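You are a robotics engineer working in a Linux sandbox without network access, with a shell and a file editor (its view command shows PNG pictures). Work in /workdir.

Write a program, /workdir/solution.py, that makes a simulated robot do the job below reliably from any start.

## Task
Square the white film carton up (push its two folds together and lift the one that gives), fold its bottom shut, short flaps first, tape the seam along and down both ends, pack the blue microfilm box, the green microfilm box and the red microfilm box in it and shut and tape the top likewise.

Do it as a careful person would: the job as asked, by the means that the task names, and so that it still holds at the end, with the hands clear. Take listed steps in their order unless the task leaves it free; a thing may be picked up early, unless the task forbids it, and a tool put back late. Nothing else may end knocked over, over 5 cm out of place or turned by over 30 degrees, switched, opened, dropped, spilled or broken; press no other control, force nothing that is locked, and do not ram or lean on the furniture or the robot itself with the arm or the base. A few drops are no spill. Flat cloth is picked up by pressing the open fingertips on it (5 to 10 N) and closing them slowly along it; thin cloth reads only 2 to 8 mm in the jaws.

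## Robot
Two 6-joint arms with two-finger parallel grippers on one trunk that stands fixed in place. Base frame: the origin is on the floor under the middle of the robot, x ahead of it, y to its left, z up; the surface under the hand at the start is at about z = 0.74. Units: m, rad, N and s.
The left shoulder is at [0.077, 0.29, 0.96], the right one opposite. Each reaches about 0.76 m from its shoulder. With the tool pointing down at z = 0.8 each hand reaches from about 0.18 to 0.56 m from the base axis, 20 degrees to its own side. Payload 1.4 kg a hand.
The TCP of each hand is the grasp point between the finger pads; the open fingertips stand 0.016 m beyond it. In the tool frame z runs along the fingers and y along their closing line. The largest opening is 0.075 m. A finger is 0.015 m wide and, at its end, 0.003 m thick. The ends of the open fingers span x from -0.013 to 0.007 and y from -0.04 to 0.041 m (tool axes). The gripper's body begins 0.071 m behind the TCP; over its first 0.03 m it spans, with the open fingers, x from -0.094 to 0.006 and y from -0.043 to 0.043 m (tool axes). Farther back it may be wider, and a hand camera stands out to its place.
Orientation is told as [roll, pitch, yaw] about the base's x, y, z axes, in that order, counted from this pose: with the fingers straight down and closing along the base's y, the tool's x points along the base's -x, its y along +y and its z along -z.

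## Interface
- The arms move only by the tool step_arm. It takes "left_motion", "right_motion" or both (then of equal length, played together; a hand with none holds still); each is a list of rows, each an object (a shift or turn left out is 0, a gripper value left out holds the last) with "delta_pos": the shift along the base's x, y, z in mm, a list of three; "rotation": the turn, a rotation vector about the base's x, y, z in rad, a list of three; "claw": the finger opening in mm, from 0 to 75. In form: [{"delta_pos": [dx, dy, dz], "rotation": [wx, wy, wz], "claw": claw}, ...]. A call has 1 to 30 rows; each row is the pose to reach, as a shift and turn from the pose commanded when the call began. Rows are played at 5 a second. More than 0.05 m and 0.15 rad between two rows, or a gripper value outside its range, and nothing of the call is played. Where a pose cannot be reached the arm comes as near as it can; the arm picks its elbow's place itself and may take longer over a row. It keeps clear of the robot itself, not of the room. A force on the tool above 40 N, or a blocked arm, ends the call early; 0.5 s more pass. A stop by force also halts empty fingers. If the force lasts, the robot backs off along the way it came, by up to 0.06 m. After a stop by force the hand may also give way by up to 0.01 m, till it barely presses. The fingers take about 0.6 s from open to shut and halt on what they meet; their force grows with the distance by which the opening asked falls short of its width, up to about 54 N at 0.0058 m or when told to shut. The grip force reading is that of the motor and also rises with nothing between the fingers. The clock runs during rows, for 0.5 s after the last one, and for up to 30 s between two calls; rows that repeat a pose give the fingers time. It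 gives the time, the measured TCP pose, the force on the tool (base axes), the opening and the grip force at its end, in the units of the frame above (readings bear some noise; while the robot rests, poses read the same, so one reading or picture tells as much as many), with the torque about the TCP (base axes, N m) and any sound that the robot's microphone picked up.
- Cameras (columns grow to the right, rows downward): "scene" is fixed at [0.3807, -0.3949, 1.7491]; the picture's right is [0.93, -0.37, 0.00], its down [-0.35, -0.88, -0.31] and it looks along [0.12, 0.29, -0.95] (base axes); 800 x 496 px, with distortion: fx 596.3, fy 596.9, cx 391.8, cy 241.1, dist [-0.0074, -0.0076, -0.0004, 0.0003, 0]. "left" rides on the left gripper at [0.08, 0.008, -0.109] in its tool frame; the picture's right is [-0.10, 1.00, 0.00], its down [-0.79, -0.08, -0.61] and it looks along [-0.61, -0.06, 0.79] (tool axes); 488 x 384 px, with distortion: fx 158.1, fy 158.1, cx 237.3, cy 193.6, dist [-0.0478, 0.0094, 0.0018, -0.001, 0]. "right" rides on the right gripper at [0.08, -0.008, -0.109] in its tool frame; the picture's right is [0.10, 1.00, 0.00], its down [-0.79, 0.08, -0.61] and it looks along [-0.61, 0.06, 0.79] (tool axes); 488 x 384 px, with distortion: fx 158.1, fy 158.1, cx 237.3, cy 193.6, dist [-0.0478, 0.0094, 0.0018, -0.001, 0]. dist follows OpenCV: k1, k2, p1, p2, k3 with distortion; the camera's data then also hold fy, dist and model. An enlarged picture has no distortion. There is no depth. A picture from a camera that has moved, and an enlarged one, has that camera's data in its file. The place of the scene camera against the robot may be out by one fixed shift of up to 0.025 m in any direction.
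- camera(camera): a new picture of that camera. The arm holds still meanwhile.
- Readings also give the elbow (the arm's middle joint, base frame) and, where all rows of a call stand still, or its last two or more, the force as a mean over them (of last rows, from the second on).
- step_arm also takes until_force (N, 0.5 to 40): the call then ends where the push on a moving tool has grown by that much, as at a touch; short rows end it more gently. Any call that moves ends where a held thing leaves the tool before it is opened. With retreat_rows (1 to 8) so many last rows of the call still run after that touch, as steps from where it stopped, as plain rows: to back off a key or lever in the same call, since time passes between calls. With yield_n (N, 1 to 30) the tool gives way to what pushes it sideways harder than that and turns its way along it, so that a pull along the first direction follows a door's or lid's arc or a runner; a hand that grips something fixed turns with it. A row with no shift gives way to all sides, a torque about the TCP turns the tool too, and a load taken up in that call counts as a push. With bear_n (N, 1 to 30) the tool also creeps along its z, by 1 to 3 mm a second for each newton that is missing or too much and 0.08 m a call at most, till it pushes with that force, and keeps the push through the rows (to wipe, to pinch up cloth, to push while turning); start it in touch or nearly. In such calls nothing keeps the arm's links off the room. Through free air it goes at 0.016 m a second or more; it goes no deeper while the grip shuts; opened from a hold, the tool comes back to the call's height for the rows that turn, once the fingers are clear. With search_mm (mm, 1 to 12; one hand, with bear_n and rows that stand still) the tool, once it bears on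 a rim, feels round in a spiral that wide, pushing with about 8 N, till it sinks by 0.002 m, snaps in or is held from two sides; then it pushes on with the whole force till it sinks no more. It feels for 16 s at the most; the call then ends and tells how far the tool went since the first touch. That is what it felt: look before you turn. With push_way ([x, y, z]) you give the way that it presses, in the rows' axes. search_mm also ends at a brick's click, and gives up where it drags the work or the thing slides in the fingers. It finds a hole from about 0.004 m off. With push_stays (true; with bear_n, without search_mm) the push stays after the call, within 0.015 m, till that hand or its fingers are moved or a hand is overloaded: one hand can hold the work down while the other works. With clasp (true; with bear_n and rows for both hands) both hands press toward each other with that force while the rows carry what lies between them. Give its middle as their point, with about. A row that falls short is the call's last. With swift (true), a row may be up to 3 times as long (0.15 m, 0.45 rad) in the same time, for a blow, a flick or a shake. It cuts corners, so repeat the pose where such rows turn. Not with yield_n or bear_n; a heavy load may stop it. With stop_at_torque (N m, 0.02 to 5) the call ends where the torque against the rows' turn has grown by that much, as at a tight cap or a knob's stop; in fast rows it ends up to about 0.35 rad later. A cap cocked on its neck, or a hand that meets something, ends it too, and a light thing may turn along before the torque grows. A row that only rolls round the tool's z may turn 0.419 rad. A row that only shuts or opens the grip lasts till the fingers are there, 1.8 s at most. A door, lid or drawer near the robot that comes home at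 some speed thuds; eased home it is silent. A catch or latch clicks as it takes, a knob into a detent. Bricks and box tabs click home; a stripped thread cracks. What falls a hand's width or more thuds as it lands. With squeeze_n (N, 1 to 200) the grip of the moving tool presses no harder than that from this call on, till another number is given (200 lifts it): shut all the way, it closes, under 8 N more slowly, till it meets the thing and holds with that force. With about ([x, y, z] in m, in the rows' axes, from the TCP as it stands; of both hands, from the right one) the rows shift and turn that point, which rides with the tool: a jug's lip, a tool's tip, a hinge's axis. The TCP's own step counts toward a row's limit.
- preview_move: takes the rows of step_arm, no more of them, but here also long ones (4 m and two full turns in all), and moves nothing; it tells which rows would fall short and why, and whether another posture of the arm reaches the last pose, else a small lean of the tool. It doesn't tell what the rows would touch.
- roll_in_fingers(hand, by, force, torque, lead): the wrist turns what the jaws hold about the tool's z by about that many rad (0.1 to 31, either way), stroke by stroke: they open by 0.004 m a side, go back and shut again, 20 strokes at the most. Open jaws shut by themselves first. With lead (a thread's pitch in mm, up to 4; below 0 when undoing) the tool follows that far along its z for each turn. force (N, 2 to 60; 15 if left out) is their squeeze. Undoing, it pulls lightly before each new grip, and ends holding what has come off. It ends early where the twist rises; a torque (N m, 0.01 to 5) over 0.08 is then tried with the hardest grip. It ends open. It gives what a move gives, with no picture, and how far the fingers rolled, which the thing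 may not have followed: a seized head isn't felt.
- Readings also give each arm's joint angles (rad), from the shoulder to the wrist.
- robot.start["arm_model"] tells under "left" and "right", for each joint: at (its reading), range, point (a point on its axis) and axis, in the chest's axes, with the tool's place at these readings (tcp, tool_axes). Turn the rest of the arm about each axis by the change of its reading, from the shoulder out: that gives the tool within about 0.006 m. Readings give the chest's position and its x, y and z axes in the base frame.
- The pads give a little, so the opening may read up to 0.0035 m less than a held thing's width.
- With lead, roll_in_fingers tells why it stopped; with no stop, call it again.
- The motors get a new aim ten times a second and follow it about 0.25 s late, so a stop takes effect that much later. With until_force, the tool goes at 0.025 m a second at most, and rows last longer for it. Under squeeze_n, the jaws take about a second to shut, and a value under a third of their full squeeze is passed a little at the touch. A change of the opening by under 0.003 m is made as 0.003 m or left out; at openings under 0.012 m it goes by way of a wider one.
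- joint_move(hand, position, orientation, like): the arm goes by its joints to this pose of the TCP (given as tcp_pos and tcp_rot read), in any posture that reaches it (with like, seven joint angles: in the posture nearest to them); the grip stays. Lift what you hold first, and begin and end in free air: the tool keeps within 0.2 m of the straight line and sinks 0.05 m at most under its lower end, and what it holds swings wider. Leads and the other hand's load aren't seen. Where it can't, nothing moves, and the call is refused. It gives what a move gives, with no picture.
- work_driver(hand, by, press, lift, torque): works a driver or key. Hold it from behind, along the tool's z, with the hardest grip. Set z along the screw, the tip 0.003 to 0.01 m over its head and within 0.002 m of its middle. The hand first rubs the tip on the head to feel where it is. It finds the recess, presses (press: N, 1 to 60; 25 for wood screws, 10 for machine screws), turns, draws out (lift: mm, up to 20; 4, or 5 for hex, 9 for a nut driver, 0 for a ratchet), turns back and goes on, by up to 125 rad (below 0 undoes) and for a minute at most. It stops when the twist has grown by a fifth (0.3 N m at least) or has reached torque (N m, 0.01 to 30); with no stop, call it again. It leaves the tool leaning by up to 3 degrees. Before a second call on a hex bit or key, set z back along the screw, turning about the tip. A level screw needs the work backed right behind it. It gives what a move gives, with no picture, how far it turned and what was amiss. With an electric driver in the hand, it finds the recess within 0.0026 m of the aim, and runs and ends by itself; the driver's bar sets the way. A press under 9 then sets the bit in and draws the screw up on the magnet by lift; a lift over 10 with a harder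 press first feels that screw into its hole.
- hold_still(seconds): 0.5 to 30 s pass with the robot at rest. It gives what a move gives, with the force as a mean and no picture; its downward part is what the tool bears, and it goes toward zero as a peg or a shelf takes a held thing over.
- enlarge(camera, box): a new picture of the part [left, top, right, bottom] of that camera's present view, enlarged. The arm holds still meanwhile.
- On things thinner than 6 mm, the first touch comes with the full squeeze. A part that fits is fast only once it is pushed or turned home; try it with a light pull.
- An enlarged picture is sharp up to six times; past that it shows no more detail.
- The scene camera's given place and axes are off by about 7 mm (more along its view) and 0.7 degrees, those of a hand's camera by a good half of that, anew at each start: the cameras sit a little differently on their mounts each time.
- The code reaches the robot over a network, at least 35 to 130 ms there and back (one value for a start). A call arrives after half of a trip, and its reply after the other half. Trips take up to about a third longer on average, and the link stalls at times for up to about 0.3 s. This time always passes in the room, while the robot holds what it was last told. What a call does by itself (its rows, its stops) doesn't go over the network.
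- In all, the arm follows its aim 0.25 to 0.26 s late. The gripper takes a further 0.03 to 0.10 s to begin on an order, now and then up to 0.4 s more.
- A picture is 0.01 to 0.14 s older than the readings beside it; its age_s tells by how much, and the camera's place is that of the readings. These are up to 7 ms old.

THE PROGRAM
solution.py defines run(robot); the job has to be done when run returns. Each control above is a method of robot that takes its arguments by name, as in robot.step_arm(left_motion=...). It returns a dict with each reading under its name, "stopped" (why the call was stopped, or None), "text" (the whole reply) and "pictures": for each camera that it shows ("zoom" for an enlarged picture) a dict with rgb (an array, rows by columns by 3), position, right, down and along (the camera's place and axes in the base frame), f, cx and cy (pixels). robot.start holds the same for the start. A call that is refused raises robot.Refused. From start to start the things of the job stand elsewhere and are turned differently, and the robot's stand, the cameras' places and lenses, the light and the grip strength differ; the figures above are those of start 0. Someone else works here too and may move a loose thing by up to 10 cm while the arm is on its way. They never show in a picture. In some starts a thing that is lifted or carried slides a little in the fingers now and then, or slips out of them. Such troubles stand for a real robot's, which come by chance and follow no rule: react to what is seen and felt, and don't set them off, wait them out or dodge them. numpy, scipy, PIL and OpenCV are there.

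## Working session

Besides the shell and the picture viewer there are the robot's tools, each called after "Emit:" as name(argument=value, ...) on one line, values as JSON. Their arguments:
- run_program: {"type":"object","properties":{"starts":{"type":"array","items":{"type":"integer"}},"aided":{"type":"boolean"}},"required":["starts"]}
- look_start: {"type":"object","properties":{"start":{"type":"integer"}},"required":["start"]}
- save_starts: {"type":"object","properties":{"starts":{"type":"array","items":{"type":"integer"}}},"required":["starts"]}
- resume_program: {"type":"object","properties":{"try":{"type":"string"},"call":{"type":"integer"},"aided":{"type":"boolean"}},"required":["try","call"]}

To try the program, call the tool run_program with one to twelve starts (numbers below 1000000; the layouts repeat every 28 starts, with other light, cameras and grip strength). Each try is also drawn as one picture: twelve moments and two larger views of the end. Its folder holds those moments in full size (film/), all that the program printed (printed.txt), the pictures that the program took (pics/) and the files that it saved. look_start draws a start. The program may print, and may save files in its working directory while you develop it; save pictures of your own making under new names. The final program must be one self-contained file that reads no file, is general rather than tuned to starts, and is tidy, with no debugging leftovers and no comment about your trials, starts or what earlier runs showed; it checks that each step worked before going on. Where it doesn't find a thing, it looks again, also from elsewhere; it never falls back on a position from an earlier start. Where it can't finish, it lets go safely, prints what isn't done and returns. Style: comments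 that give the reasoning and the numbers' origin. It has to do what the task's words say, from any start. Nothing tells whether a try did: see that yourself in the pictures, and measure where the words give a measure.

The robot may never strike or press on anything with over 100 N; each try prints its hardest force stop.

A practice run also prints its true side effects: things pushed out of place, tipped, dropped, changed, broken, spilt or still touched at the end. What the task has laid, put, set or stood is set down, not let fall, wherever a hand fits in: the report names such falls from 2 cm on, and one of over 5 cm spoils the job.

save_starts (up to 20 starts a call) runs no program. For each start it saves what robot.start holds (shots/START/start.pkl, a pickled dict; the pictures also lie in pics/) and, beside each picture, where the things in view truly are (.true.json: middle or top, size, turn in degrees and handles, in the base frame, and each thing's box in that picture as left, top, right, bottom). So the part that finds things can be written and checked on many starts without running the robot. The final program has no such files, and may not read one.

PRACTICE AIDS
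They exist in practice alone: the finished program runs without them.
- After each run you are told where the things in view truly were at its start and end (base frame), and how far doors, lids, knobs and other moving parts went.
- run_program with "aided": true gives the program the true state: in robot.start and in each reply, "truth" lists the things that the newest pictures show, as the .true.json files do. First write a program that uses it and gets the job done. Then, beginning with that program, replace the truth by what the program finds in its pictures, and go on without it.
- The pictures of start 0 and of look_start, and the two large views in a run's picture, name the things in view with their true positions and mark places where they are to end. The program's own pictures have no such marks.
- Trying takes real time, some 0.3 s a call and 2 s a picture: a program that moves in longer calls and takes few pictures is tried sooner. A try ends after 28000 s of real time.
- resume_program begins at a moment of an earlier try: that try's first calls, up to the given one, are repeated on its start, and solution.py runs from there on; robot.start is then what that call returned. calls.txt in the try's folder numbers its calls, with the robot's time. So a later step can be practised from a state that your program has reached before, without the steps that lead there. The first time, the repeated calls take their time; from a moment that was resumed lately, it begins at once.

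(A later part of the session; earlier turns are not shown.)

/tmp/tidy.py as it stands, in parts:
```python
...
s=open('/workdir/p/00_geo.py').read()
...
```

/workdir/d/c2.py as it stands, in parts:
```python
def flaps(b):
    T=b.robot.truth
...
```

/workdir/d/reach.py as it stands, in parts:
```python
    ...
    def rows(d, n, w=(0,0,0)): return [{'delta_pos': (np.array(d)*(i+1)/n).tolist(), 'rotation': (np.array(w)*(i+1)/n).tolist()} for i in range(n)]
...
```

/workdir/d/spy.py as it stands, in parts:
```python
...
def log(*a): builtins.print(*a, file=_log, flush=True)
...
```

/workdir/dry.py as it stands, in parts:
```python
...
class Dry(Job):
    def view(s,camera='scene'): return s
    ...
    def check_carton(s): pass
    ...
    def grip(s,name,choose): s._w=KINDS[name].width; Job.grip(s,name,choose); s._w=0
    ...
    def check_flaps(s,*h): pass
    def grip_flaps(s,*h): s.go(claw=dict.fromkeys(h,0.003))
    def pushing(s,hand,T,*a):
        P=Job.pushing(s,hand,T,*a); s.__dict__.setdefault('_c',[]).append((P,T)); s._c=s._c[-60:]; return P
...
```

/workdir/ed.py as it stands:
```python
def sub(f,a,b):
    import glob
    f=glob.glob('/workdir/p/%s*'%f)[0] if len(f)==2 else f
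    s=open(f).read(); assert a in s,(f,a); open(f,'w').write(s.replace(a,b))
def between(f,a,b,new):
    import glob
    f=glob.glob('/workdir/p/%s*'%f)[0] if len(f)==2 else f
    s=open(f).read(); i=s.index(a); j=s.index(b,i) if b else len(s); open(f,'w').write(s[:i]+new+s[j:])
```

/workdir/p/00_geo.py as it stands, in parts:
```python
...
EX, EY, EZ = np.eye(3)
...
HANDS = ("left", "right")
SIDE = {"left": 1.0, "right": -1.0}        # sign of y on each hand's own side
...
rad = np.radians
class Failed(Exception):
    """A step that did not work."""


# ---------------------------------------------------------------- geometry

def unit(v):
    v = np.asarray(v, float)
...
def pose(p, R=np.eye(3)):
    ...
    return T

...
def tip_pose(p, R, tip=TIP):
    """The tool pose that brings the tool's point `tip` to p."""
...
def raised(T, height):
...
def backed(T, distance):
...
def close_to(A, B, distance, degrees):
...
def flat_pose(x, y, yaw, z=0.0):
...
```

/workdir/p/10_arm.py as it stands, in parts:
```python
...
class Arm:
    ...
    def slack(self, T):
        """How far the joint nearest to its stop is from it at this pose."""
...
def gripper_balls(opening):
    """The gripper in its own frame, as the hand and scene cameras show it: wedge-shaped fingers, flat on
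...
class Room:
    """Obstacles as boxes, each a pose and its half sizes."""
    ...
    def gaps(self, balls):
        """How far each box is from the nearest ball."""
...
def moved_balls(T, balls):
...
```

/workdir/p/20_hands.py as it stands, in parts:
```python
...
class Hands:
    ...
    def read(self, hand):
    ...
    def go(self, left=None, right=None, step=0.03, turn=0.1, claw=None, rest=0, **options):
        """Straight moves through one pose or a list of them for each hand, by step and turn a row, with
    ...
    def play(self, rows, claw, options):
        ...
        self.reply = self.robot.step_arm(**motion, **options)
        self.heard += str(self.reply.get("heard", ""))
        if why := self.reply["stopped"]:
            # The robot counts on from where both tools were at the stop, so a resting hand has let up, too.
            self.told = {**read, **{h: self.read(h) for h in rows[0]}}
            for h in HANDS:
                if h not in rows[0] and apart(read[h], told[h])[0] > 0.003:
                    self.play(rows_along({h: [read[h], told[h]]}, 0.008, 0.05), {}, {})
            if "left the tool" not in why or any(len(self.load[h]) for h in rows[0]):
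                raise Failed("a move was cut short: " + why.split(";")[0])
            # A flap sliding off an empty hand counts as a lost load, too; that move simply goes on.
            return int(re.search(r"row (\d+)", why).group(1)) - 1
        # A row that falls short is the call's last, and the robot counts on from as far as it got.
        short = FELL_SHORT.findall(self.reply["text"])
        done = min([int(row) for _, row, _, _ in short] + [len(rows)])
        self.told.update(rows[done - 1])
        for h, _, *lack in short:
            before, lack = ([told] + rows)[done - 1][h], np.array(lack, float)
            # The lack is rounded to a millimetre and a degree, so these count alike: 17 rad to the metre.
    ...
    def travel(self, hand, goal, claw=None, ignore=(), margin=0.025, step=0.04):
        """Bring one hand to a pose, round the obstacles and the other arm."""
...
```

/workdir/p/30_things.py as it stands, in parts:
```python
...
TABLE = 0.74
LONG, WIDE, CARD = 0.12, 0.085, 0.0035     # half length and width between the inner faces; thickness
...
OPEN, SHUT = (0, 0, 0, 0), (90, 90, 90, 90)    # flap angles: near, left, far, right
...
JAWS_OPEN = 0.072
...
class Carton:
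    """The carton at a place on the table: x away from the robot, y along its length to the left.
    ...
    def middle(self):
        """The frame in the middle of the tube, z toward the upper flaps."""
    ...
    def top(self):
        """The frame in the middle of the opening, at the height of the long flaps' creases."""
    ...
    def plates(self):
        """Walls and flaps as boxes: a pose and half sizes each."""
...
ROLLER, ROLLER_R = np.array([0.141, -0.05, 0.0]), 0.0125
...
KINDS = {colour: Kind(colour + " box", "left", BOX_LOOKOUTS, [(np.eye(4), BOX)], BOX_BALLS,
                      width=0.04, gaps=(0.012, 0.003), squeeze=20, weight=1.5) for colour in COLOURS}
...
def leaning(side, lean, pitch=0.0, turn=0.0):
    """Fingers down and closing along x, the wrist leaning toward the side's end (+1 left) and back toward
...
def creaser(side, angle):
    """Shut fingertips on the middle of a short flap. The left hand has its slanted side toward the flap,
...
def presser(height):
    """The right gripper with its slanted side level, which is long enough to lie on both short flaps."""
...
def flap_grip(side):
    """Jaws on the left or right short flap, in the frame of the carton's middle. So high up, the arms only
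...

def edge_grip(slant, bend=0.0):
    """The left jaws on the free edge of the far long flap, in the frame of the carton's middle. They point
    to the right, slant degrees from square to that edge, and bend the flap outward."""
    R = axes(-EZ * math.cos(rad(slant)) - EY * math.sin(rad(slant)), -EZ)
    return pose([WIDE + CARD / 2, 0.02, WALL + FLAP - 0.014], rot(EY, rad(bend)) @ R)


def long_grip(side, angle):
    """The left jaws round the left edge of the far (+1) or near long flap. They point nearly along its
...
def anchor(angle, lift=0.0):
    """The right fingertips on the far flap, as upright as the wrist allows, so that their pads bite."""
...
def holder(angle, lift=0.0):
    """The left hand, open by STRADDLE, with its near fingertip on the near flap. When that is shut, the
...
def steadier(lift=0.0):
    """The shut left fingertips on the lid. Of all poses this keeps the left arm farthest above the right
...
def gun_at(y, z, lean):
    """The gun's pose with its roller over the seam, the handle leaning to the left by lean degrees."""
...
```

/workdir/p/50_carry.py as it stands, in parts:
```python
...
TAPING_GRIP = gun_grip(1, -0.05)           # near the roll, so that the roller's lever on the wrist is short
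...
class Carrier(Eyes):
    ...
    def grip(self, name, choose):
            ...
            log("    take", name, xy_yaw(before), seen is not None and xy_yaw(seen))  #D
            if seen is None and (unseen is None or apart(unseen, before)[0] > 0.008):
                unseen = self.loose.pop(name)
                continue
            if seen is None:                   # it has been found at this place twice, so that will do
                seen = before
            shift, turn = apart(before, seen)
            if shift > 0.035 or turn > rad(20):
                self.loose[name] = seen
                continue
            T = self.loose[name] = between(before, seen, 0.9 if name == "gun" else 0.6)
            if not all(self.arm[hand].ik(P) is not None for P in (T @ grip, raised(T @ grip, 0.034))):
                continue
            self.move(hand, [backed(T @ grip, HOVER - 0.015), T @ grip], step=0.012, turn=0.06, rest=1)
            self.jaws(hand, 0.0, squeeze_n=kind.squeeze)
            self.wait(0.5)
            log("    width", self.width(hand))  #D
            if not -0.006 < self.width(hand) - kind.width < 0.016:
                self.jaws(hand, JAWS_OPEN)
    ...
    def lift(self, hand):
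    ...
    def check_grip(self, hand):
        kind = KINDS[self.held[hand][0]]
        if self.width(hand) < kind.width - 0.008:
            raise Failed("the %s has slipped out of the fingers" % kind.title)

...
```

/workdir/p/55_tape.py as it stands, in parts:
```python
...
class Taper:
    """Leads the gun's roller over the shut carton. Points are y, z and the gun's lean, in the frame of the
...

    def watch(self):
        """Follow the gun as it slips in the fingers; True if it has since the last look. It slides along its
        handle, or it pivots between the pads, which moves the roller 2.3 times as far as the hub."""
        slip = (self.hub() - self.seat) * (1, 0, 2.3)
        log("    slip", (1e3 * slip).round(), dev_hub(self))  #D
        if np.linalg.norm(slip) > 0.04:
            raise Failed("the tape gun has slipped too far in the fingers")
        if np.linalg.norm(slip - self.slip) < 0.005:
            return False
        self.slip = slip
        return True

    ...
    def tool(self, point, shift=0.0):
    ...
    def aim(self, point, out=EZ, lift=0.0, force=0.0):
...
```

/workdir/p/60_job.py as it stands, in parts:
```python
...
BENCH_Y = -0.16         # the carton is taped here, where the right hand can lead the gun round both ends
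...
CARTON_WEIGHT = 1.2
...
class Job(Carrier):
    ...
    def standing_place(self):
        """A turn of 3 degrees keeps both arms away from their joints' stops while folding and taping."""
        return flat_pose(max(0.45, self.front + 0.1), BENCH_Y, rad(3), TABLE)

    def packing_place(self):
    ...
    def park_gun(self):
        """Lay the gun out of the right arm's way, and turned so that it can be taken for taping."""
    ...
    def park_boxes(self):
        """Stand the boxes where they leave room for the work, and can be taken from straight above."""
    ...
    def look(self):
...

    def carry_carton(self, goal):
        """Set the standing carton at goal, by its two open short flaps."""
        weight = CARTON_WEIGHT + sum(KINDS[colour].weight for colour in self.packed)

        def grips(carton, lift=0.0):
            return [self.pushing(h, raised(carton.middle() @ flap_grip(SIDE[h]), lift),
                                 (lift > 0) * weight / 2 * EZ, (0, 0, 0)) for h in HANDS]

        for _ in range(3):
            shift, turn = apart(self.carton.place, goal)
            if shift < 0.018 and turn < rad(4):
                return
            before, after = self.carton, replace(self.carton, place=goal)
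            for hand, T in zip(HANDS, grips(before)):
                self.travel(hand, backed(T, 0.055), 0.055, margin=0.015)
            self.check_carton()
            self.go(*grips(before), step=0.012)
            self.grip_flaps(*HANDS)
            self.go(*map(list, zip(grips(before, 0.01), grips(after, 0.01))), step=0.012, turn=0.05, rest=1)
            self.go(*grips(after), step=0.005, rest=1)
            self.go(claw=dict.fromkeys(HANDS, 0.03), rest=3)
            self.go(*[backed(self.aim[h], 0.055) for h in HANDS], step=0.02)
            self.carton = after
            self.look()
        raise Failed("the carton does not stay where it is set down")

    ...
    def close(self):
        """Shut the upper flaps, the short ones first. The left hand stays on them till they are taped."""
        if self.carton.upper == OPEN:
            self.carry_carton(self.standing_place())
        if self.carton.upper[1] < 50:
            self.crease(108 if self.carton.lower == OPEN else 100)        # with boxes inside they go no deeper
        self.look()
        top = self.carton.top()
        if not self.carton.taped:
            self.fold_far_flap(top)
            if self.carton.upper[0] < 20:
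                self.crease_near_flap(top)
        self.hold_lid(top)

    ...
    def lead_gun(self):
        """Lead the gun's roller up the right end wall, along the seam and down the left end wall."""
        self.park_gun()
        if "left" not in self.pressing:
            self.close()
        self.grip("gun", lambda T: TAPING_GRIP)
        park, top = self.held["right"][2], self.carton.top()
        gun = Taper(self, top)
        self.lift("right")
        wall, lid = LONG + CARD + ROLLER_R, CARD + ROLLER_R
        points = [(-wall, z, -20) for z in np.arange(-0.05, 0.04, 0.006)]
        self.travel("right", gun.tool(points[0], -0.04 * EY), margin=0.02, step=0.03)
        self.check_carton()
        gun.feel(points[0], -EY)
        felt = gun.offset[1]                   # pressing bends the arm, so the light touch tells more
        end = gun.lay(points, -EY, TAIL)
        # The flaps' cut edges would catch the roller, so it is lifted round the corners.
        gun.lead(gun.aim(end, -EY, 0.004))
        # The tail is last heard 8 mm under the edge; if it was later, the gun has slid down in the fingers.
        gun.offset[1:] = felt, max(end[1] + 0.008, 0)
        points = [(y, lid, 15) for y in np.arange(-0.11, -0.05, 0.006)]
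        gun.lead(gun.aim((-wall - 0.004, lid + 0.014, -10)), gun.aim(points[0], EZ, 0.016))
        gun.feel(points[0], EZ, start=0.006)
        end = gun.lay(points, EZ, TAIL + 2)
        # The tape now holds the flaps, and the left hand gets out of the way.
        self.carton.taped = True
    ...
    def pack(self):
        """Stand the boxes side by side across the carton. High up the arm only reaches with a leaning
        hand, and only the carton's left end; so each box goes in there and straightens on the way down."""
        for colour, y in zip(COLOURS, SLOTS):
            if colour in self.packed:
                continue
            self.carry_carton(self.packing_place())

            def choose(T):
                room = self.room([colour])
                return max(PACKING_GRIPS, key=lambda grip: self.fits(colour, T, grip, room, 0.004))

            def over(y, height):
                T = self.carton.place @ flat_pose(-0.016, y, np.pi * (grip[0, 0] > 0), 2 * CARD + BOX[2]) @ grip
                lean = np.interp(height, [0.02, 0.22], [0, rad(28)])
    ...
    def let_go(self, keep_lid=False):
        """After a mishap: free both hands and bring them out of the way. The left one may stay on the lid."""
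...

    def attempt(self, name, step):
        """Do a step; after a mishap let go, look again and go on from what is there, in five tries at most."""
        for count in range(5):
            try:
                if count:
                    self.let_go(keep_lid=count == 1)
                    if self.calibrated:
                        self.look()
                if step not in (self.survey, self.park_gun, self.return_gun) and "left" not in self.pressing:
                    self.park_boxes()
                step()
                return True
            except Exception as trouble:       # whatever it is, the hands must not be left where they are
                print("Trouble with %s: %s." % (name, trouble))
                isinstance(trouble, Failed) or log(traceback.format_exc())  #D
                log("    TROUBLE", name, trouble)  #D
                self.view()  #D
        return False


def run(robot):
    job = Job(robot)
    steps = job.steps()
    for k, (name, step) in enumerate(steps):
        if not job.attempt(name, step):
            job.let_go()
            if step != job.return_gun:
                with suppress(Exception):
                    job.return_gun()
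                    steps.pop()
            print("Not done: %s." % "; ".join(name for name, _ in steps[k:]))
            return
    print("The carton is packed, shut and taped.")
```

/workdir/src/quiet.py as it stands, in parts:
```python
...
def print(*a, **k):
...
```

```bash
cd /workdir && cp -r p p_bak107 && cat > e2.py <<'EOF'
from ed import *
sub('00','''    """A step that did not work."""
''','''    """A step that did not work."""


class Slipped(Failed):
    """A thing has slid in the fingers, or out of them."""
''')
sub('20','''            if "left the tool" not in why or any(len(self.load[h]) for h in rows[0]):
                raise Failed("a move was cut short: " + why.split(";")[0])
''','''            if "left the tool" not in why:
                raise Failed("a move was cut short: " + why.split(";")[0])
            if any(len(self.load[h]) for h in rows[0]):
                raise Slipped("what the hand carried has slipped out of the fingers")
''')
sub('50','''raise Failed("the %s has slipped out of the fingers" % kind.title)''','''raise Slipped("the %s has slipped out of the fingers" % kind.title)''')
sub('50','''                self.loose[name] = seen
                continue
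''','''                self.loose[name] = between(before, seen, 0.8)      # from so far off, the picture overstates it
                continue
''')
sub('55','''    def watch(self):''','''    def watch(self, most=0.04):''')
sub('55','''        if np.linalg.norm(slip) > 0.04:
            raise Failed(''','''        if np.linalg.norm(slip) > most:
            raise Slipped(''')
between('60','    def attempt(self','def run(','''    def attempt(self, name, step):
        """Do a step; after a mishap let go, look again and go on from what is there. It is given up after
        five failures. A slip says little about the next try, so it counts as half of one."""
        failures, keep_lid = 0, False
        while failures < 5:
            try:
                if failures:
                    self.let_go(keep_lid)
                    if self.calibrated:
                        self.look()
                if step not in (self.survey, self.park_gun, self.return_gun) and "left" not in self.pressing:
                    self.park_boxes()
                step()
                return True
            except Exception as trouble:       # whatever it is, the hands must not be left where they are
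                print("Trouble with %s: %s." % (name, trouble))
                isinstance(trouble, Failed) or log(traceback.format_exc())  #D
                log("    TROUBLE", name, trouble)  #D
                self.view()  #D
                keep_lid = not failures or isinstance(trouble, Slipped)
                failures += 0.5 if isinstance(trouble, Slipped) else 1
        return False


''')
EOF
python3 e2.py; grep -h "slip \[" runs/107*/log.txt runs/105*/log.txt | awk '{print}' | cut -c1-120 | head -70; grep -h -B3 -A12 "take red" runs/107*160*/log.txt | cut -c1-160 | head -60
```

```text
    slip [ -5.  -0. -56.] ('true centre, handle', array([-16.,  14.,  -9.]), array([-110.,   -1.,   -4.]))
    slip [-0. -0.  1.] ('true centre, handle', array([-7., 13., 11.]), array([-101.,   -1.,   13.]))
    slip [-1. -0.  0.] ('true centre, handle', array([ 2., 16.,  7.]), array([-91.,   0.,   6.]))
    slip [ -2.  -0. -70.] ('true centre, handle', array([-11.,  15., -18.]), array([-104.,   -1.,  -12.]))
    slip [-0. -0.  0.] ('true centre, handle', array([-7., 14., 11.]), array([-101.,   -1.,   14.]))
    slip [-1.  0.  0.] ('true centre, handle', array([ 2., 17.,  7.]), array([-91.,   1.,   7.]))
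    slip [ 1. -0.  2.] ('true centre, handle', array([-6., 14., 21.]), array([-100.,   -2.,   23.]))
    slip [1. 0. 2.] ('true centre, handle', array([ 3., 16., 17.]), array([-91.,  -2.,  17.]))
    slip [0. 0. 2.] ('true centre, handle', array([14., -3.,  0.]), array([-79., -22.,  -2.]))
    slip [  2.   0. -12.] ('true centre, handle', array([-5., 14., 18.]), array([-98.,  -2.,  26.]))
    slip [  3.   0. -12.] ('true centre, handle', array([ 4., 15., 14.]), array([-89.,  -3.,  19.]))
    slip [ 7. -0. -9.] ('true centre, handle', array([20., -3., -1.]), array([-73., -21.,   3.]))
    slip [-0.  0. -1.] ('true centre, handle', array([-1., -2., -8.]), array([-94., -18.,  -7.]))
    slip [0. 0. 0.] ('true centre, handle', array([-0., -1., -6.]), array([-94., -19.,  -4.]))
    slip [1. 0. 2.] ('true centre, handle', array([-2., -4., -4.]), array([-96., -22.,  -3.]))
    slip [-1.  0.  1.] ('true centre, handle', array([-1., -2., -8.]), array([-94., -19.,  -7.]))
    slip [-0.  0.  1.] ('true centre, handle', array([ 0., -0., -5.]), array([-93., -18.,  -4.]))
    slip [1. 0. 2.] ('true centre, handle', array([-0., -3., -5.]), array([-93., -21.,  -4.]))
    slip [-0.  0. -1.] ('true centre, handle', array([ 5., -7., -0.]), array([-88., -23.,   1.]))
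    slip [0. 0. 0.] ('true centre, handle', array([-0., -8.,  2.]), array([-93., -26.,   3.]))
    slip [1. 0. 2.] ('true centre, handle', array([-8., -3.,  6.]), array([-101.,  -22.,    8.]))
    slip [-0.  0. -1.] ('true centre, handle', array([ 5., -9., -2.]), array([-89., -25.,   1.]))
    slip [-0.  0. -1.] ('true centre, handle', array([-0., -8.,  0.]), array([-93., -25.,   4.]))
    slip [0. 0. 0.] ('true centre, handle', array([-7., -4.,  3.]), array([-100.,  -21.,    6.]))
    slip [ 0. -0.  3.] ('true centre, handle', array([ 4.,  2., -0.]), array([-89., -14.,   2.]))
    slip [ 1. -0.  2.] ('true centre, handle', array([ 5., -3., -1.]), array([-89., -21.,   3.]))
    slip [ 1. -0.  1.] ('true centre, handle', array([  2., -11.,   1.]), array([-91., -31.,   4.]))
    slip [ 5. -0. -7.] ('true centre, handle', array([10.,  1., -5.]), array([-84., -15.,   4.]))
    slip [ 4. -0. -9.] ('true centre, handle', array([ 8., -1., -5.]), array([-85., -19.,   4.]))
    slip [  4.  -0. -11.] ('true centre, handle', array([  9., -10.,  -5.]), array([-83., -31.,   4.]))
    slip [ 0. -0.  2.] ('true centre, handle', array([-1.,  0.,  3.]), array([-95., -16.,   4.]))
    slip [-0. -0.  1.] ('true centre, handle', array([-1., -0.,  2.]), array([-93., -17.,   4.]))
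    slip [-1.  0.  2.] ('true centre, handle', array([-1., -5., -3.]), array([-94., -24.,  -2.]))
    slip [ 0. -0. -1.] ('true centre, handle', array([-1., -1.,  1.]), array([-95., -15.,   4.]))
    slip [ 1. -0. -1.] ('true centre, handle', array([ 1., -0.,  0.]), array([-92., -18.,   2.]))
    slip [-1.  0. -0.] ('true centre, handle', array([ 1., -6., -4.]), array([-93., -24.,  -4.]))
    slip [1. 0. 1.] ('true centre, handle', array([ 1.,  6., -0.]), array([-93., -10.,   1.]))
    slip [1. 0. 1.] ('true centre, handle', array([ 4.,  6., -1.]), array([-89., -12.,  -0.]))
    slip [1. 0. 1.] ('true centre, handle', array([  5.,  -4., -10.]), array([-87., -22., -10.]))
    slip [1. 0. 1.] ('true centre, handle', array([0., 6., 1.]), array([-94., -11.,   1.]))
    slip [1. 0. 1.] ('true centre, handle', array([5., 6., 1.]), array([-88., -11.,   0.]))
    slip [1. 0. 1.] ('true centre, handle', array([ 6., -3., -8.]), array([-87., -21.,  -8.]))
    slip [ 0.  0. -1.] ('true centre, handle', array([-3.,  5.,  9.]), array([-97., -10.,  11.]))
    slip [ 1.  0. -0.] ('true centre, handle', array([-0.,  4.,  8.]), array([-94., -13.,  10.]))
    slip [1. 0. 1.] ('true centre, handle', array([ 2., -8.,  5.]), array([-91., -27.,   7.]))
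    slip [-0.  0.  1.] ('true centre, handle', array([-2.,  4.,  9.]), array([-96., -10.,  11.]))
    slip [0. 0. 2.] ('true centre, handle', array([0., 4., 9.]), array([-93., -13.,  10.]))
    slip [1. 0. 2.] ('true centre, handle', array([ 6., -8.,  4.]), array([-88., -26.,   5.]))
    set gun [ 0.36  -0.67   0.524] [ 0.358 -0.668  0.524]
    C [0.437, -0.029, 0.742] yaw -100.0 tilt 0 | b [0.407, 0.16, 0.789] 9 | g [0.347, 0.227, 0.789] 5 | r [0.556, 0.254, 0.789] 4 | G [0.336, -0.684, 0.769] 26
== 2 moving the boxes aside t=147 cpu=19
    take red [ 0.542  0.277 -3.035] [ 0.567  0.277 -2.985]
    take red [ 0.557  0.277 -3.005] [ 0.518  0.278 -3.018]
    take red [ 0.518  0.278 -3.018] [ 0.559  0.276 -3.018]
    take red [ 0.559  0.276 -3.018] [ 0.52   0.278 -2.958]
    take red [ 0.52   0.278 -2.958] [ 0.562  0.277 -3.008]
    take red [ 0.562  0.277 -3.008] [ 0.518  0.275 -3.062]
    TROUBLE moving the boxes aside the red box could not be gripped
    carton [ 0.434 -0.012 -0.139] 2.0 False 0.88 0.0
    take red [ 0.518  0.275 -3.062] [ 0.56   0.276 -3.002]
    take red [ 0.56   0.276 -3.002] [ 0.529  0.276 -3.052]
    width 0.0391
    landed 0.0 [-0.6, -1.5, 14.2]
    set red [ 0.28   0.35  -1.571] [ 0.282  0.347 -1.561]
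    take green [0.333 0.241 0.13 ] [0.331 0.241 0.187]
    width 0.0391
    landed 0.0 [-1.3, -1.3, 5.1]
    set green [0.365 0.35  1.571] [0.368 0.349 1.561]
    take blue [ 0.396  0.177 -2.945] [ 0.393  0.175 -2.955]
    width 0.0394
    landed 0.0 [1.3, -1.7, 11.7]
    set blue [0.45  0.35  1.571] [0.449 0.351 1.587]
    C [0.437, -0.029, 0.742] yaw -100.0 tilt 0 | b [0.473, 0.329, 0.789] -93 | g [0.389, 0.331, 0.789] 87 | r [0.305, 0.333, 0.789] 87 | G [0.336, -0.684, 0.769
```

```bash
cd /workdir && cat > t19.py <<'EOF'
exec(open('dev.py').read())
def poses(top):
    L=[('crease',creaser(1,a)) for a in (0,50,105)]+[('far',long_grip(1,a)) for a in (0,45,75)]+[('near',long_grip(-1,a)) for a in (0,45,75)]+[('farb',backed(long_grip(1,0),0.06)),('nearb',backed(long_grip(-1,0),0.06)),('nearb',backed(long_grip(-1,45),0.06))]+[('hold',holder(a)) for a in (25,90)]+[('steady',steadier())]
    wall, lid = LONG + CARD + ROLLER_R, CARD + ROLLER_R
    R=[('crease',creaser(-1,a)) for a in (0,50,105)]+[('anchor',anchor(a)) for a in (73,90)]+[('presser',presser(0))]
    R+=[('rt',gun_at(-wall-0.04,-0.05,-20)@TAPING_GRIP),('rt',gun_at(-wall,0.01,-20)@TAPING_GRIP),('lid',gun_at(-0.11,lid+0.016,15)@TAPING_GRIP),('lid',gun_at(0.07,lid,80)@TAPING_GRIP),('lid',gun_at(0.12,lid,80)@TAPING_GRIP),('lt',gun_at(wall+0.016,lid,90)@TAPING_GRIP),('lt',gun_at(wall,-0.05,95)@TAPING_GRIP),('lt',gun_at(wall+0.03,-0.04,92)@TAPING_GRIP)]
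    return min([(A['left'].slack(top@T),'L'+n) for n,T in L]+[(A['right'].slack(top@T),'R'+n) for n,T in R])
for lower in (OPEN,SHUT):
  for x0 in (0.45,0.48):
    print('lower',lower,x0)
    for dx,dy in ((0,0),(0.03,0),(-0.03,0),(0.06,0),(-0.06,0),(0,0.03),(0,-0.03),(0,0.06),(0,-0.06)):
        print(dx,dy,*['%5d %-8s'%((lambda r:(np.degrees(r[0]),r[1]))(poses(Carton(flat_pose(x0+dx,BENCH_Y+dy,rad(3+a),TABLE),True,lower=lower).top()))) for a in (-12,-8,-4,0,4,8,12)])
EOF
python3 t19.py; grep -h -A3 "down left" runs/107*/log.txt runs/105*/log.txt| grep "carton \[" | cut -c1-70 | head -40
```

```text
lower (0, 0, 0, 0) 0.45
0 0   -57 Lfar       -57 Lfarb       11 Lnearb      15 Lnearb      13 Rcrease      6 Rcrease    -57 Rcrease 
0.03 0   -57 Lfar       -57 Lfar       -57 Lfar        14 Lnearb      10 Rcrease      2 Rcrease    -57 Rcrease 
-0.03 0   -57 Lfarb        8 Lnearb      12 Lnearb      17 Lnearb      14 Rcrease      8 Rcrease      2 Rcrease 
0.06 0   -57 Lcrease    -57 Lfar       -57 Lfar       -57 Lfar         4 Ranchor    -57 Ranchor    -57 Ranchor 
-0.06 0   -57 Rlt          8 Rpresser    13 Lnearb      16 Rlt         14 Rcrease      9 Rcrease      4 Rcrease 
0 0.03   -57 Lfar       -57 Lfarb      -57 Rlt         12 Lnearb      16 Lnearb      12 Rcrease      5 Rcrease 
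0 -0.03   -57 Lfar       -57 Lfar        14 Lnearb      12 Rcrease      6 Rcrease    -57 Rcrease    -57 Rcrease 
0 0.06   -57 Lfar       -57 Lfarb      -57 Rlt        -57 Rlt        -57 Rlt         16 Ranchor     11 Rcrease 
0 -0.06   -57 Lfar       -57 Lfar       -57 Lsteady    -57 Lsteady    -57 Lsteady    -57 Lsteady    -57 Lsteady 
lower (0, 0, 0, 0) 0.48
0 0   -57 Lfar       -57 Lfar       -57 Lfar        14 Lnearb      10 Rcrease      2 Rcrease    -57 Rcrease 
0.03 0   -57 Lcrease    -57 Lfar       -57 Lfar       -57 Lfar         4 Ranchor    -57 Ranchor    -57 Ranchor 
-0.03 0   -57 Lfar       -57 Lfarb       11 Lnearb      15 Lnearb      13 Rcrease      6 Rcrease    -57 Rcrease 
0.06 0   -57 Lcrease    -57 Lcrease    -57 Lcrease    -57 Lcrease    -57 Lcrease    -57 Lhold      -57 Lsteady 
-0.06 0   -57 Lfarb        8 Lnearb      12 Lnearb      17 Lnearb      14 Rcrease      8 Rcrease      2 Rcrease 
0 0.03   -57 Lfar       -57 Lfar       -57 Lfarb      -57 Rlt         13 Ranchor      9 Rcrease      0 Rcrease 
0 -0.03   -57 Lcrease    -57 Lfar       -57 Lfar        11 Rcrease      3 Rcrease    -57 Rcrease    -57 Rcrease 
0 0.06   -57 Lfar       -57 Lfar       -57 Lfarb      -57 Rlt        -57 Rlt         10 Ranchor      6 Ranchor 
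0 -0.06   -57 Lcrease    -57 Lcrease    -57 Lcrease    -57 Lcrease    -57 Lhold      -57 Lhold      -57 Lhold   
lower (90, 90, 90, 90) 0.45
0 0   -57 Lfarb      -57 Rlt         11 Lnearb      13 Lfar        11 Lfar         9 Lfar         7 Lfar    
0.03 0   -57 Lfar       -57 Lfar       -57 Rlt         14 Lnearb      15 Lfar        13 Lfar        11 Rcrease 
-0.03 0   -57 Rlt        -57 Rlt         11 Lfar         8 Lfar         6 Lfar         5 Lfar         3 Lfar    
0.06 0   -57 Lfar       -57 Lfar       -57 Lfar       -57 Rlt         17 Lnearb      14 Rcrease      3 Rcrease 
-0.06 0   -57 Rlt          7 Rrt          6 Lfar         4 Lfar         2 Lfar         0 Lfar       -57 Lfar    
0 0.03   -57 Lfarb      -57 Rlt        -57 Rlt        -57 Rlt          8 Lfar         6 Lfar         4 Lfar    
0 -0.03   -57 Lfar        10 Lnearb      14 Lnearb      16 Lfar        14 Lfar        12 Lfar         9 Rcrease 
0 0.06   -57 Lfarb      -57 Rlid       -57 Rlt        -57 Rlt        -57 Rlt          3 Lfar         1 Lfar    
0 -0.06   -57 Lfar        13 Lnearb      17 Lnearb      18 Rlt         13 Rlt          8 Rlt          2 Rcrease 
lower (90, 90, 90, 90) 0.48
0 0   -57 Lfar       -57 Lfar       -57 Rlt         14 Lnearb      15 Lfar        13 Lfar        11 Rcrease 
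0.03 0   -57 Lfar       -57 Lfar       -57 Lfar       -57 Rlt         17 Lnearb      14 Rcrease      3 Rcrease 
-0.03 0   -57 Lfarb      -57 Rlt         11 Lnearb      13 Lfar        11 Lfar         9 Lfar         7 Lfar    
0.06 0   -57 Lcrease    -57 Lfar       -57 Lfar       -57 Lfar        16 Lnearb       5 Rcrease    -57 Ranchor 
-0.06 0   -57 Rlt        -57 Rlt         11 Lfar         8 Lfar         6 Lfar         5 Lfar         3 Lfar    
0 0.03   -57 Lfar       -57 Lfarb      -57 Rlt        -57 Rlt         13 Lfar        10 Lfar         8 Lfar    
0 -0.03   -57 Lfar       -57 Lfar        13 Lnearb      17 Lnearb      18 Lfar        12 Rcrease      3 Rcrease 
0 0.06   -57 Lfar       -57 Lfarb      -57 Rlid       -57 Rlt        -57 Rlt          8 Lfar         6 Lfar    
0 -0.06   -57 Lfar       -57 Lfar        16 Lnearb      20 Rcrease     13 Rcrease      4 Rcrease    -57 Rcrease 
    carton [ 0.45  -0.158  0.007] 90.0 True 0.69 0.0
    carton [ 0.453 -0.126 -0.168] 90.0 True 0.71 0.0
    carton [ 0.453 -0.127 -0.168] 90.0 True 0.72 0.0
    carton [ 0.455 -0.127 -0.168] 90.0 True 0.72 0.0
    carton [ 0.448 -0.153  0.022] 90.0 True 0.52 0.0
    carton [ 0.449 -0.167  0.052] 90.0 True 0.57 0.0
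    carton [ 0.451 -0.157  0.027] 90.0 True 0.44 0.0
    carton [ 0.445 -0.168  0.047] 90.0 True 0.52 0.0
    carton [ 0.457 -0.164  0.017] 90.0 True 0.51 0.0
    carton [ 0.448 -0.169  0.052] 90.0 True 0.54 0.0
    carton [ 0.456 -0.15   0.002] 90.0 True 0.79 0.0
    carton [ 0.448 -0.173  0.042] 90.0 True 0.81 0.0
    carton [ 0.461 -0.158  0.027] 90.0 True 0.76 0.0
    carton [ 0.449 -0.168  0.052] 90.0 True 0.76 0.0
    carton [ 0.452 -0.157  0.032] 90.0 True 0.35 0.0
    carton [ 0.448 -0.166  0.042] 90.0 True 0.42 0.0
    carton [ 0.46  -0.163  0.007] 90.0 True 0.79 0.0
    carton [ 0.45  -0.172  0.037] 90.0 True 0.81 0.0
    carton [ 0.466 -0.163 -0.018] 90.0 True 0.89 0.0
    carton [ 0.454 -0.169  0.042] 90.0 True 0.62 0.0
    carton [ 0.457 -0.158  0.022] 90.0 True 0.78 0.0
    carton [ 0.445 -0.171  0.067] 90.0 True 0.79 0.0
    carton [ 0.452 -0.16  -0.013] 90.0 True 0.69 0.0
    carton [ 0.449 -0.17   0.052] 90.0 True 0.7 0.0
    carton [ 0.457 -0.164  0.027] 90.0 True 0.74 0.0
    carton [ 0.447 -0.168  0.052] 90.0 True 0.75 0.0
```

```bash
cd /workdir && cat > t20.py <<'EOF'
exec(open('dev.py').read())
def prod(side,lean,pitch,gap=0,z=0):
    return tip_pose([0,side*(LONG+CARD+gap),z],leaning(side,lean,pitch))
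disp=[(r*np.cos(a),r*np.sin(a),yaw) for r in (0,0.05,0.1) for a in np.arange(8 if r else 1)*np.pi/4 for yaw in (-15,0,15)]
for lower in (OPEN,SHUT):
  for h in HANDS:
    print(lower,h)
    for lean in (40,50,58,66,75):
        row=[]
        for pitch in (0,10,20,30,40,50,60):
            ok=0; gmin=9
            for dx,dy,a in disp:
                c=Carton(flat_pose(0.45+dx,BENCH_Y+dy,rad(5+a),TABLE),True,lower=lower,upper=(0,52,0,52))
                Ts=[c.middle()@prod(SIDE[h],lean,pitch,g,0.015) for g in (0,0.03)]
                ok+=min(A[h].slack(T) for T in Ts)>0.03
            c=Carton(flat_pose(0.45,BENCH_Y,0,TABLE),True,lower=lower,upper=(0,52,0,52))
            B=gripper_balls(JAWS_OPEN); B=B[B[:,2]<-0.02]
            g=Room({**c.plates(),'t':(pose([0.7, 0, TABLE - 0.05]), (0.54, 1, 0.05))}).gaps(moved_balls(c.middle()@prod(SIDE[h],lean,pitch,0,0.015),B)).min()
            row.append('%3d/%d(%3.0f)'%(ok,len(disp),g*1e3))
        print(lean,*row)
EOF
python3 t20.py
```

```text
(0, 0, 0, 0) left
40  43/51( 17)  49/51(  5)  51/51( -2)  51/51( -7)  51/51( -9)  51/51( -9)  51/51( -5)
50  47/51( 22)  49/51(  5)  51/51(  5)  51/51(  4)  51/51(  5)  51/51(  6)  51/51(  1)
58  48/51( 27)  50/51( 18)  51/51( 16)  51/51( 15)  51/51( 15)  51/51( 15)  51/51( 15)
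66  48/51( 33)  51/51( 28)  51/51( 24)  51/51( 24)  51/51( 24)  51/51( 24)  51/51( 24)
75  49/51( 39)  51/51( 35)  51/51( 34)  51/51( 34)  51/51( 34)  51/51( 34)  47/51( 34)
(0, 0, 0, 0) right
40  25/51( 26)  34/51( 25)  39/51( 25)  45/51(  7)  48/51(  8)  48/51( 22)  49/51( 25)
50  21/51( 32)  27/51( 32)  33/51( 32)  37/51( 32)  40/51( 32)  43/51( 32)  43/51( 32)
58  17/51( 37)  20/51( 37)  26/51( 37)  29/51( 37)  30/51( 37)  33/51( 37)  33/51( 37)
66  12/51( 41)  15/51( 41)  18/51( 41)  20/51( 41)  22/51( 41)  22/51( 41)  21/51( 41)
75   7/51( 45)   8/51( 45)   9/51( 45)  11/51( 45)  12/51( 45)  12/51( 45)  10/51( 45)
(90, 90, 90, 90) left
40  48/51( 17)  49/51(  5)  51/51( -2)  51/51( -7)  51/51( -9)  51/51( -9)  51/51( -5)
50  49/51( 22)  51/51(  5)  51/51(  5)  51/51(  4)  51/51(  5)  51/51(  6)  48/51(  1)
58  49/51( 27)  51/51( 18)  51/51( 16)  51/51( 15)  51/51( 15)  50/51( 15)  41/51( 15)
66  50/51( 32)  51/51( 28)  51/51( 24)  51/51( 24)  49/51( 24)  43/51( 24)  34/51( 24)
75  50/51(  8)  49/51(  8)  49/51( 11)  47/51( 14)  40/51( 19)  34/51( 25)  27/51( 31)
(90, 90, 90, 90) right
40  33/51( 26)  40/51( 25)  44/51( 25)  47/51(  7)  48/51(  8)  49/51( 22)  49/51( 23)
50  29/51( 32)  33/51( 32)  37/51( 32)  39/51( 26)  43/51( 19)  44/51( 15)  44/51( 12)
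58  22/51( 36)  28/51( 26)  30/51( 18)  34/51( 11)  36/51(  7)  37/51(  4)  36/51(  4)
66  19/51( 21)  20/51( 11)  23/51(  3)  25/51( -2)  26/51( -5)  26/51( -6)  26/51( -4)
75  10/51(  4)  11/51( -5)  14/51(-12)  14/51(-16)  14/51(-17)  13/51(-16)  13/51(-12)
```

```bash
cd /workdir && sed -i 's/for lean in (40,50,58,66,75)/for lean in (15,20,25,30,35)/; s/for h in HANDS:/for h in ["right"]:/; s/for pitch in (0,10,20,30,40,50,60)/for pitch in (20,30,40,45,50,55,60,70)/' t20.py && python3 t20.py; sed -n 1,200p d/spy.py | head -90; cat d/pre_upside.txt
```

```text
(0, 0, 0, 0) right
15  49/51(  6)  51/51(-10)  51/51(-10)  51/51(  0)  51/51(  6)  50/51(  6)  49/51(  6)  46/51(  6)
20  49/51( 10)  51/51(-10)  51/51( -7)  51/51(  3)  51/51( 10)  51/51( 10)  49/51( 10)  47/51( 10)
25  48/51( 14)  49/51( -8)  51/51( -6)  51/51(  5)  51/51( 14)  51/51( 14)  49/51( 14)  48/51( 14)
30  45/51( 18)  49/51( -8)  50/51( -5)  51/51(  6)  51/51( 15)  51/51( 18)  50/51( 18)  49/51( 18)
35  44/51( 19)  47/51( -4)  49/51( -2)  50/51(  8)  50/51( 17)  51/51( 22)  51/51( 22)  49/51( 22)
(90, 90, 90, 90) right
15  51/51(  6)  51/51(-10)  51/51(-10)  49/51(  0)  49/51(  6)  49/51(  6)  48/51(  6)  33/51(  6)
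20  49/51( 10)  51/51(-10)  51/51( -7)  50/51(  3)  49/51( 10)  49/51( 10)  49/51( 10)  37/51( 10)
25  49/51( 14)  51/51( -8)  51/51( -6)  51/51(  5)  49/51( 14)  49/51( 14)  49/51( 14)  41/51( 14)
30  49/51( 18)  49/51( -8)  51/51( -5)  51/51(  6)  51/51( 15)  50/51( 18)  49/51( 18)  41/51( 18)
35  46/51( 19)  49/51( -4)  50/51( -2)  50/51(  8)  51/51( 17)  51/51( 22)  50/51( 22)  45/51( 22)


# ================================================================ development harness (not part of the final file)
import builtins, pickle, base64, zlib, traceback, time as _time
np.set_printoptions(precision=3, suppress=True, linewidth=220)
_log = open('log.txt', 'w')
def log(*a): builtins.print(*a, file=_log, flush=True)
class Spy:
    def __init__(s, robot):
        s.r = robot; s.Refused = robot.Refused; s.start = robot.start; s.truth = {}; s.tag = ''; s.f = open('calls.pkl', 'wb'); s.job = None; s.t = robot.start['time_s']
        s.note('start', {}, robot.start)
        pickle.dump({**{k: v for k, v in robot.start.items() if k not in ('pictures', 'text', 'truth')}, 'pictures': {'scene': {'position': robot.start['pictures']['scene']['position']}}}, open('start.pk', 'wb'))
    def note(s, name, kw, r):
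        s.t = r.get('time_s', s.t)
        for t in r.get('truth', []): s.truth[t['name'].replace('white film ', '')] = t
        q = {k: v for k, v in r.items() if k not in ('pictures', 'text')}
        q['pictures'] = {c: {k: v for k, v in p.items() if k != 'rgb'} for c, p in r.get('pictures', {}).items()}
        b = s.job.snapshot() if s.job is not None and name in ('camera', 'enlarge') else None
        pickle.dump(dict(name=name, kw={k: v for k, v in kw.items() if 'motion' not in k}, t=s.t, reply=q, tag=s.tag, belief=b), s.f); s.f.flush()
        for l in r.get('text', '').split('\n'):
            if 'reach' in l or 'short' in l: log('      %.1f' % s.t, l[:400])
            if 'heard' in l: log('      %.1f' % s.t, l[:100])
        if r.get('stopped'): log('      %.1f STOP' % s.t, r['stopped'][:150])
    def dev_gun(s, G, top):
        t = s.truth.get('red tape gun')
        if t: log('    gun true-believed', app(inv(top), t['centre']) - app(inv(top), G[:3, 3]), t)
    def __getattr__(s, name):
        def f(**kw):
            r = getattr(s.r, name)(**kw); s.note(name, kw, r); return r
        return f
def snapshot(job):
    def plain(v): return ('Carton', vars(v).copy()) if isinstance(v, Carton) else v
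    return pickle.dumps({k: plain(v) for k, v in vars(job).items() if k not in ('robot', 'arm', 'model', 'reply', 'maybe') and not k.startswith('_')} | {'zeros': {h: job.model[h].at - job.arm[h].at for h in HANDS}})
def restore(job, blob):
    for k, v in pickle.loads(blob).items(): setattr(job, k, Carton(**v[1]) if isinstance(v, tuple) and len(v) == 2 and isinstance(v[0], str) and v[0] == 'Carton' else v)
    for h in HANDS: job.arm[h].at = job.model[h].at - job.zeros[h]
    del job.zeros
    if getattr(job, 'gun_home', None) is not None: job.home['gun'] = job.gun_home
Hands.snapshot = snapshot
def dev_roller(g):
    r = g.hands.robot
    if not OPT.get('true'): return ''
    r.camera(camera='scene'); T = r.truth; t = T['red tape gun']; I = T['carton inside']
    C = flat_pose(*I['top'][:2], wrap(rad(I['yaw'] + 90), np.pi), g.top[2, 3])
    G = g.hands.at('right') @ inv(TAPING_GRIP)
    x = unit(app(inv(G), t['centre']) - app(inv(G), t['handles'][0])); h = unit([0.0905, 0.017, 0])
    R = cv2.Rodrigues(np.cross(h, x))[0]
    return 'TRUE %s carton %s %.0f' % ((1e3 * app(inv(C), t['centre'] + G[:3, :3] @ R @ ROLLER)).round(), (1e3 * (inv(g.top) @ C)[:2, 3]).round(), np.degrees(yaw_of(inv(g.top) @ C)))
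def dev_calibration(job, S, x):
    fix, sheet, z, m = S.unpack(x); o, t = S.misfits(x); eye = S.scene.T[:3, 3]
    log('    eye', (1e3 * (app(fix, eye) - eye)).round(), np.degrees(rotvec(fix[:3, :3])).round(1), 'rim', round(np.median(np.abs(np.concatenate(o))), 2), sum((np.abs(a) < 1.5).sum() for a in o))
    for h in HANDS: log('    ', h, np.degrees(z[h]).round(1), (1e3 * m[h][:3, 3]).round(), 'tips', [round(float(np.hypot(*a)), 1) for (at, _), a in zip(S.tips, t) if at[0] == h])
def dev_hub(g):
    h = g.hands; r = h.robot
    if not OPT.get('hub'): return ''
    r.camera(camera='scene'); t = r.truth.get('red tape gun'); G = h.at('right') @ inv(TAPING_GRIP)
    return 'true centre, handle', t and (1e3 * app(inv(G), t['centre'])).round(), t and (1e3 * app(inv(G), t['handles'][0])).round()
robot.tag='flip'
try:
    job.bring_gun([TURNING_PLACE @ pose([-TURNING_GRIP, -HANDLE_Y, 0])]); log(truth_line(robot))
    try: job.turn_gun_over()
    except Failed as e: log('FAILED', e)
    job.step_aside(); job.view(); log(truth_line(robot)); log('believed', job.loose.get('gun'))
except Exception: log(traceback.format_exc())
log(job.attempt('park', job.park_gun)); log(truth_line(robot))
```

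```bash
cd /workdir && cat > e2.py <<'EOF'
from ed import *
sub('30','''def edge_grip(slant''','''def prod(side, gap):
    """Two spread fingertips on the left or right end wall, in the frame of the carton's middle. These
    leans reach a carton that is 0.1 m out of place, and keep both grippers 15 mm clear of it."""
    R = leaning(1, 62, 25) if side > 0 else leaning(-1, 27, 52)
    return tip_pose([0, side * (LONG + CARD + gap), 0.01], R, (-side * 0.0065, 0, 0.016))


def edge_grip(slant''')
between('60','    def carry_carton(self','    def grip_flaps','''    def bring_carton(self, goal):
        """Bring the standing carton to goal. More than 30 mm or 7 degrees off, the arms can't work on it."""
        for shift, turn in ((0.018, 4), (0.022, 5), (0.03, 7)):
            if close_to(self.carton.place, goal, shift, turn):
                return
            after = replace(self.carton, place=goal)
            if self.carton.upper == OPEN:
                self.carry_carton(self.carton, after)
            else:
                self.slide_carton(self.carton, after)
            self.carton = after
            self.look()
        raise Failed("the carton does not stay where it is put")

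    def carry_carton(self, before, after):
        """Carry it by its two open short flaps."""
        weight = CARTON_WEIGHT + sum(KINDS[colour].weight for colour in self.packed)

        def grips(carton, lift=0.0):
            return [self.pushing(h, raised(carton.middle() @ flap_grip(SIDE[h]), lift),
                                 (lift > 0) * weight / 2 * EZ, (0, 0, 0)) for h in HANDS]

        for hand, T in zip(HANDS, grips(before)):
            self.travel(hand, backed(T, 0.055), 0.055, margin=0.015)
        self.check_carton()
        self.go(*grips(before), step=0.012)
        self.grip_flaps(*HANDS)
        self.go(*map(list, zip(grips(before, 0.01), grips(after, 0.01))), step=0.012, turn=0.05, rest=1)
        self.go(*grips(after), step=0.005, rest=1)
        self.go(claw=dict.fromkeys(HANDS, 0.03), rest=3)
        self.go(*[backed(self.aim[h], 0.055) for h in HANDS], step=0.02)

    def slide_carton(self, before, after):
        """Folded flaps give no grip, so slide it between both hands' fingertips, the harder the fuller it is."""
        def tips(carton, gap=0.0, press=0.0):
            return [self.pushing(h, carton.middle() @ prod(SIDE[h], gap), -SIDE[h] * press * carton.place[:3, 1])
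                    for h in HANDS]

        press = 4 + 2 * len(self.packed)
        for hand, T in zip(HANDS, tips(before, 0.03)):
            self.travel(hand, T, JAWS_OPEN, margin=0.015)
        self.check_carton()
        way = [tips(before), tips(before, press=press), tips(after, press=press)]
        self.go(*map(list, zip(*way)), step=0.007, turn=0.04, rest=2)
        self.go(*map(list, zip(tips(after), tips(after, 0.03))), step=0.008)

''')
sub('60','''        if self.carton.upper == OPEN:
            self.carry_carton(self.standing_place())
        if self.carton.upper[1] < 50:''','''        self.bring_carton(self.standing_place())
        if self.carton.upper[1] < 50:''')
sub('60','self.carry_carton(self.packing_place())','self.bring_carton(self.packing_place())')
sub('60','''        self.park_gun()
        if "left" not in self.pressing:
            self.close()
        self.grip("gun", lambda T: TAPING_GRIP)
        park, top = self.held["right"][2], self.carton.top()
        gun = Taper(self, top)
        self.lift("right")
        wall, lid = LONG + CARD + ROLLER_R, CARD + ROLLER_R
        points = [(-wall, z, -20) for z in np.arange(-0.05, 0.04, 0.006)]
        self.travel("right", gun.tool(points[0], -0.04 * EY), margin=0.02, step=0.03)
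        self.check_carton()
''','''        self.park_gun()
        if not close_to(self.carton.place, self.standing_place(), 0.03, 7):
            self.let_go()
        if "left" not in self.pressing:
            self.close()
        self.grip("gun", lambda T: TAPING_GRIP)
        park, top = self.held["right"][2], self.carton.top()
        gun = Taper(self, top)
        self.lift("right")
        gun.watch(0.02)                        # so early, a fresh grip costs little
        wall, lid = LONG + CARD + ROLLER_R, CARD + ROLLER_R
        points = [(-wall, z, -20) for z in np.arange(-0.05, 0.04, 0.006)]
        self.travel("right", gun.tool(points[0], -0.04 * EY), margin=0.02, step=0.03)
        self.check_carton()
        gun.watch(0.02)
''')
sub('60','''"""A turn of 3 degrees keeps both arms away from their joints' stops while folding and taping."""
        return flat_pose(max(0.45, self.front + 0.1), BENCH_Y, rad(3), TABLE)''','''"""A turn of 5 degrees keeps both arms away from their joints' stops while folding and taping."""
        return flat_pose(max(0.45, self.front + 0.1), BENCH_Y, rad(5), TABLE)''')
EOF
python3 e2.py; grep -n "carry_carton" p/*.py; (Q=1 OMP_NUM_THREADS=1 timeout 560 python3 dry.py 0,2,4,6,8,10,12,14,16,18,20,22,24,26 > dry_a.txt 2>&1 & Q=1 OMP_NUM_THREADS=1 timeout 560 python3 dry.py 1,3,5,7,9,11,13,15,17,19,21,23,25,27 > dry_b.txt 2>&1; wait); grep -c . dry_a.txt dry_b.txt; grep "FAIL\|Error" dry_?.txt; head -30 dry_a.txt | cut -c1-170
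```

```text
p/60_job.py:214:                self.carry_carton(self.carton, after)
p/60_job.py:221:    def carry_carton(self, before, after):
dry_a.txt:73
dry_b.txt:75
0 4 standing it bottom up t=210 cpu=1.3 (10, 4) (21, 4) arms 185 {'l:carton': 4} 
0 5 folding the bottom shu t=335 cpu=3.0 (12, 5) (10, 4) arms 45 {'l:carton': -9, 'r:carton': -17} 
0 8 laying the carton on i t=532 cpu=1.2 (9, 5) (9, 5) arms 218 {'r:carton': -22, 'l:blue': 9} 
0 10 packing the boxes t=656 cpu=2.5 (6, 4) (99, None) arms 335 {'l:carton': -1} 
0 11 folding the top shut t=806 cpu=3.4 (8, 4) (14, 4) arms 45 {'l:carton': -5, 'r:carton': -17} 
2 4 standing it bottom up t=221 cpu=1.3 (10, 4) (21, 4) arms 173 {'l:carton': 4} 
2 5 folding the bottom shu t=346 cpu=2.7 (13, 5) (10, 4) arms 44 {'l:carton': -9, 'r:carton': -17} 
2 8 laying the carton on i t=534 cpu=1.0 (9, 5) (9, 5) arms 217 {'r:carton': -22, 'l:green': 9} 
2 10 packing the boxes t=660 cpu=2.2 (14, 4) (99, None) arms 326 {'l:carton': -1} 
2 11 folding the top shut t=809 cpu=3.3 (8, 4) (14, 4) arms 44 {'l:carton': -5, 'r:carton': -17} 
4 4 standing it bottom up t=223 cpu=1.3 (10, 4) (21, 4) arms 173 {'l:carton': 4} 
4 5 folding the bottom shu t=344 cpu=2.5 (14, 4) (10, 4) arms 45 {'l:carton': -9, 'r:carton': -17} 
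4 8 laying the carton on i t=532 cpu=0.9 (9, 5) (9, 5) arms 218 {'r:carton': -22} 
4 10 packing the boxes t=656 cpu=2.2 (14, 4) (99, None) arms 318 {'l:carton': -1} 
4 11 folding the top shut t=800 cpu=2.8 (8, 4) (14, 4) arms 45 {'l:carton': -5, 'r:carton': -17} 
6 4 standing it bottom up t=213 cpu=1.3 (10, 4) (21, 4) arms 173 {'l:carton': 4} 
6 5 folding the bottom shu t=342 cpu=2.8 (14, 4) (10, 4) arms 44 {'l:carton': -9, 'r:carton': -17} 
6 8 laying the carton on i t=526 cpu=0.9 (9, 5) (9, 5) arms 218 {'r:carton': -22} 
6 10 packing the boxes t=654 cpu=2.3 (14, 4) (99, None) arms 322 {'l:carton': -1} 
6 11 folding the top shut t=809 cpu=3.1 (8, 4) (14, 4) arms 45 {'l:carton': -5, 'r:carton': -17} 
8 4 standing it bottom up t=223 cpu=1.3 (9, 4) (21, 4) arms 173 {'l:carton': 4} 
8 5 folding the bottom shu t=352 cpu=2.9 (14, 4) (10, 4) arms 44 {'l:carton': -9, 'r:carton': -17} 
8 8 laying the carton on i t=542 cpu=1.0 (9, 5) (9, 5) arms 218 {'r:carton': -22} 
8 10 packing the boxes t=668 cpu=2.5 (6, 4) (99, None) arms 318 {'l:carton': -1} 
8 11 folding the top shut t=822 cpu=3.2 (8, 4) (14, 4) arms 45 {'l:carton': -5, 'r:carton': -17} 
10 3 squaring the carton t=169 cpu=2.0 (7, 4) (14, 4) arms 34 {'r:gun': 5} 
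10 4 standing it bottom up t=201 cpu=1.3 (11, 4) (14, 4) arms 154 {'l:carton': 4} 
10 5 folding the bottom shu t=327 cpu=3.0 (12, 5) (10, 4) arms 45 {'l:carton': -9, 'r:carton': -17} 
10 8 laying the carton on i t=523 cpu=1.1 (9, 5) (9, 5) arms 218 {'r:carton': -22, 'l:green': 9} 
10 10 packing the boxes t=648 cpu=2.4 (10, 4) (99, None) arms 325 {'l:carton': -1} 
```

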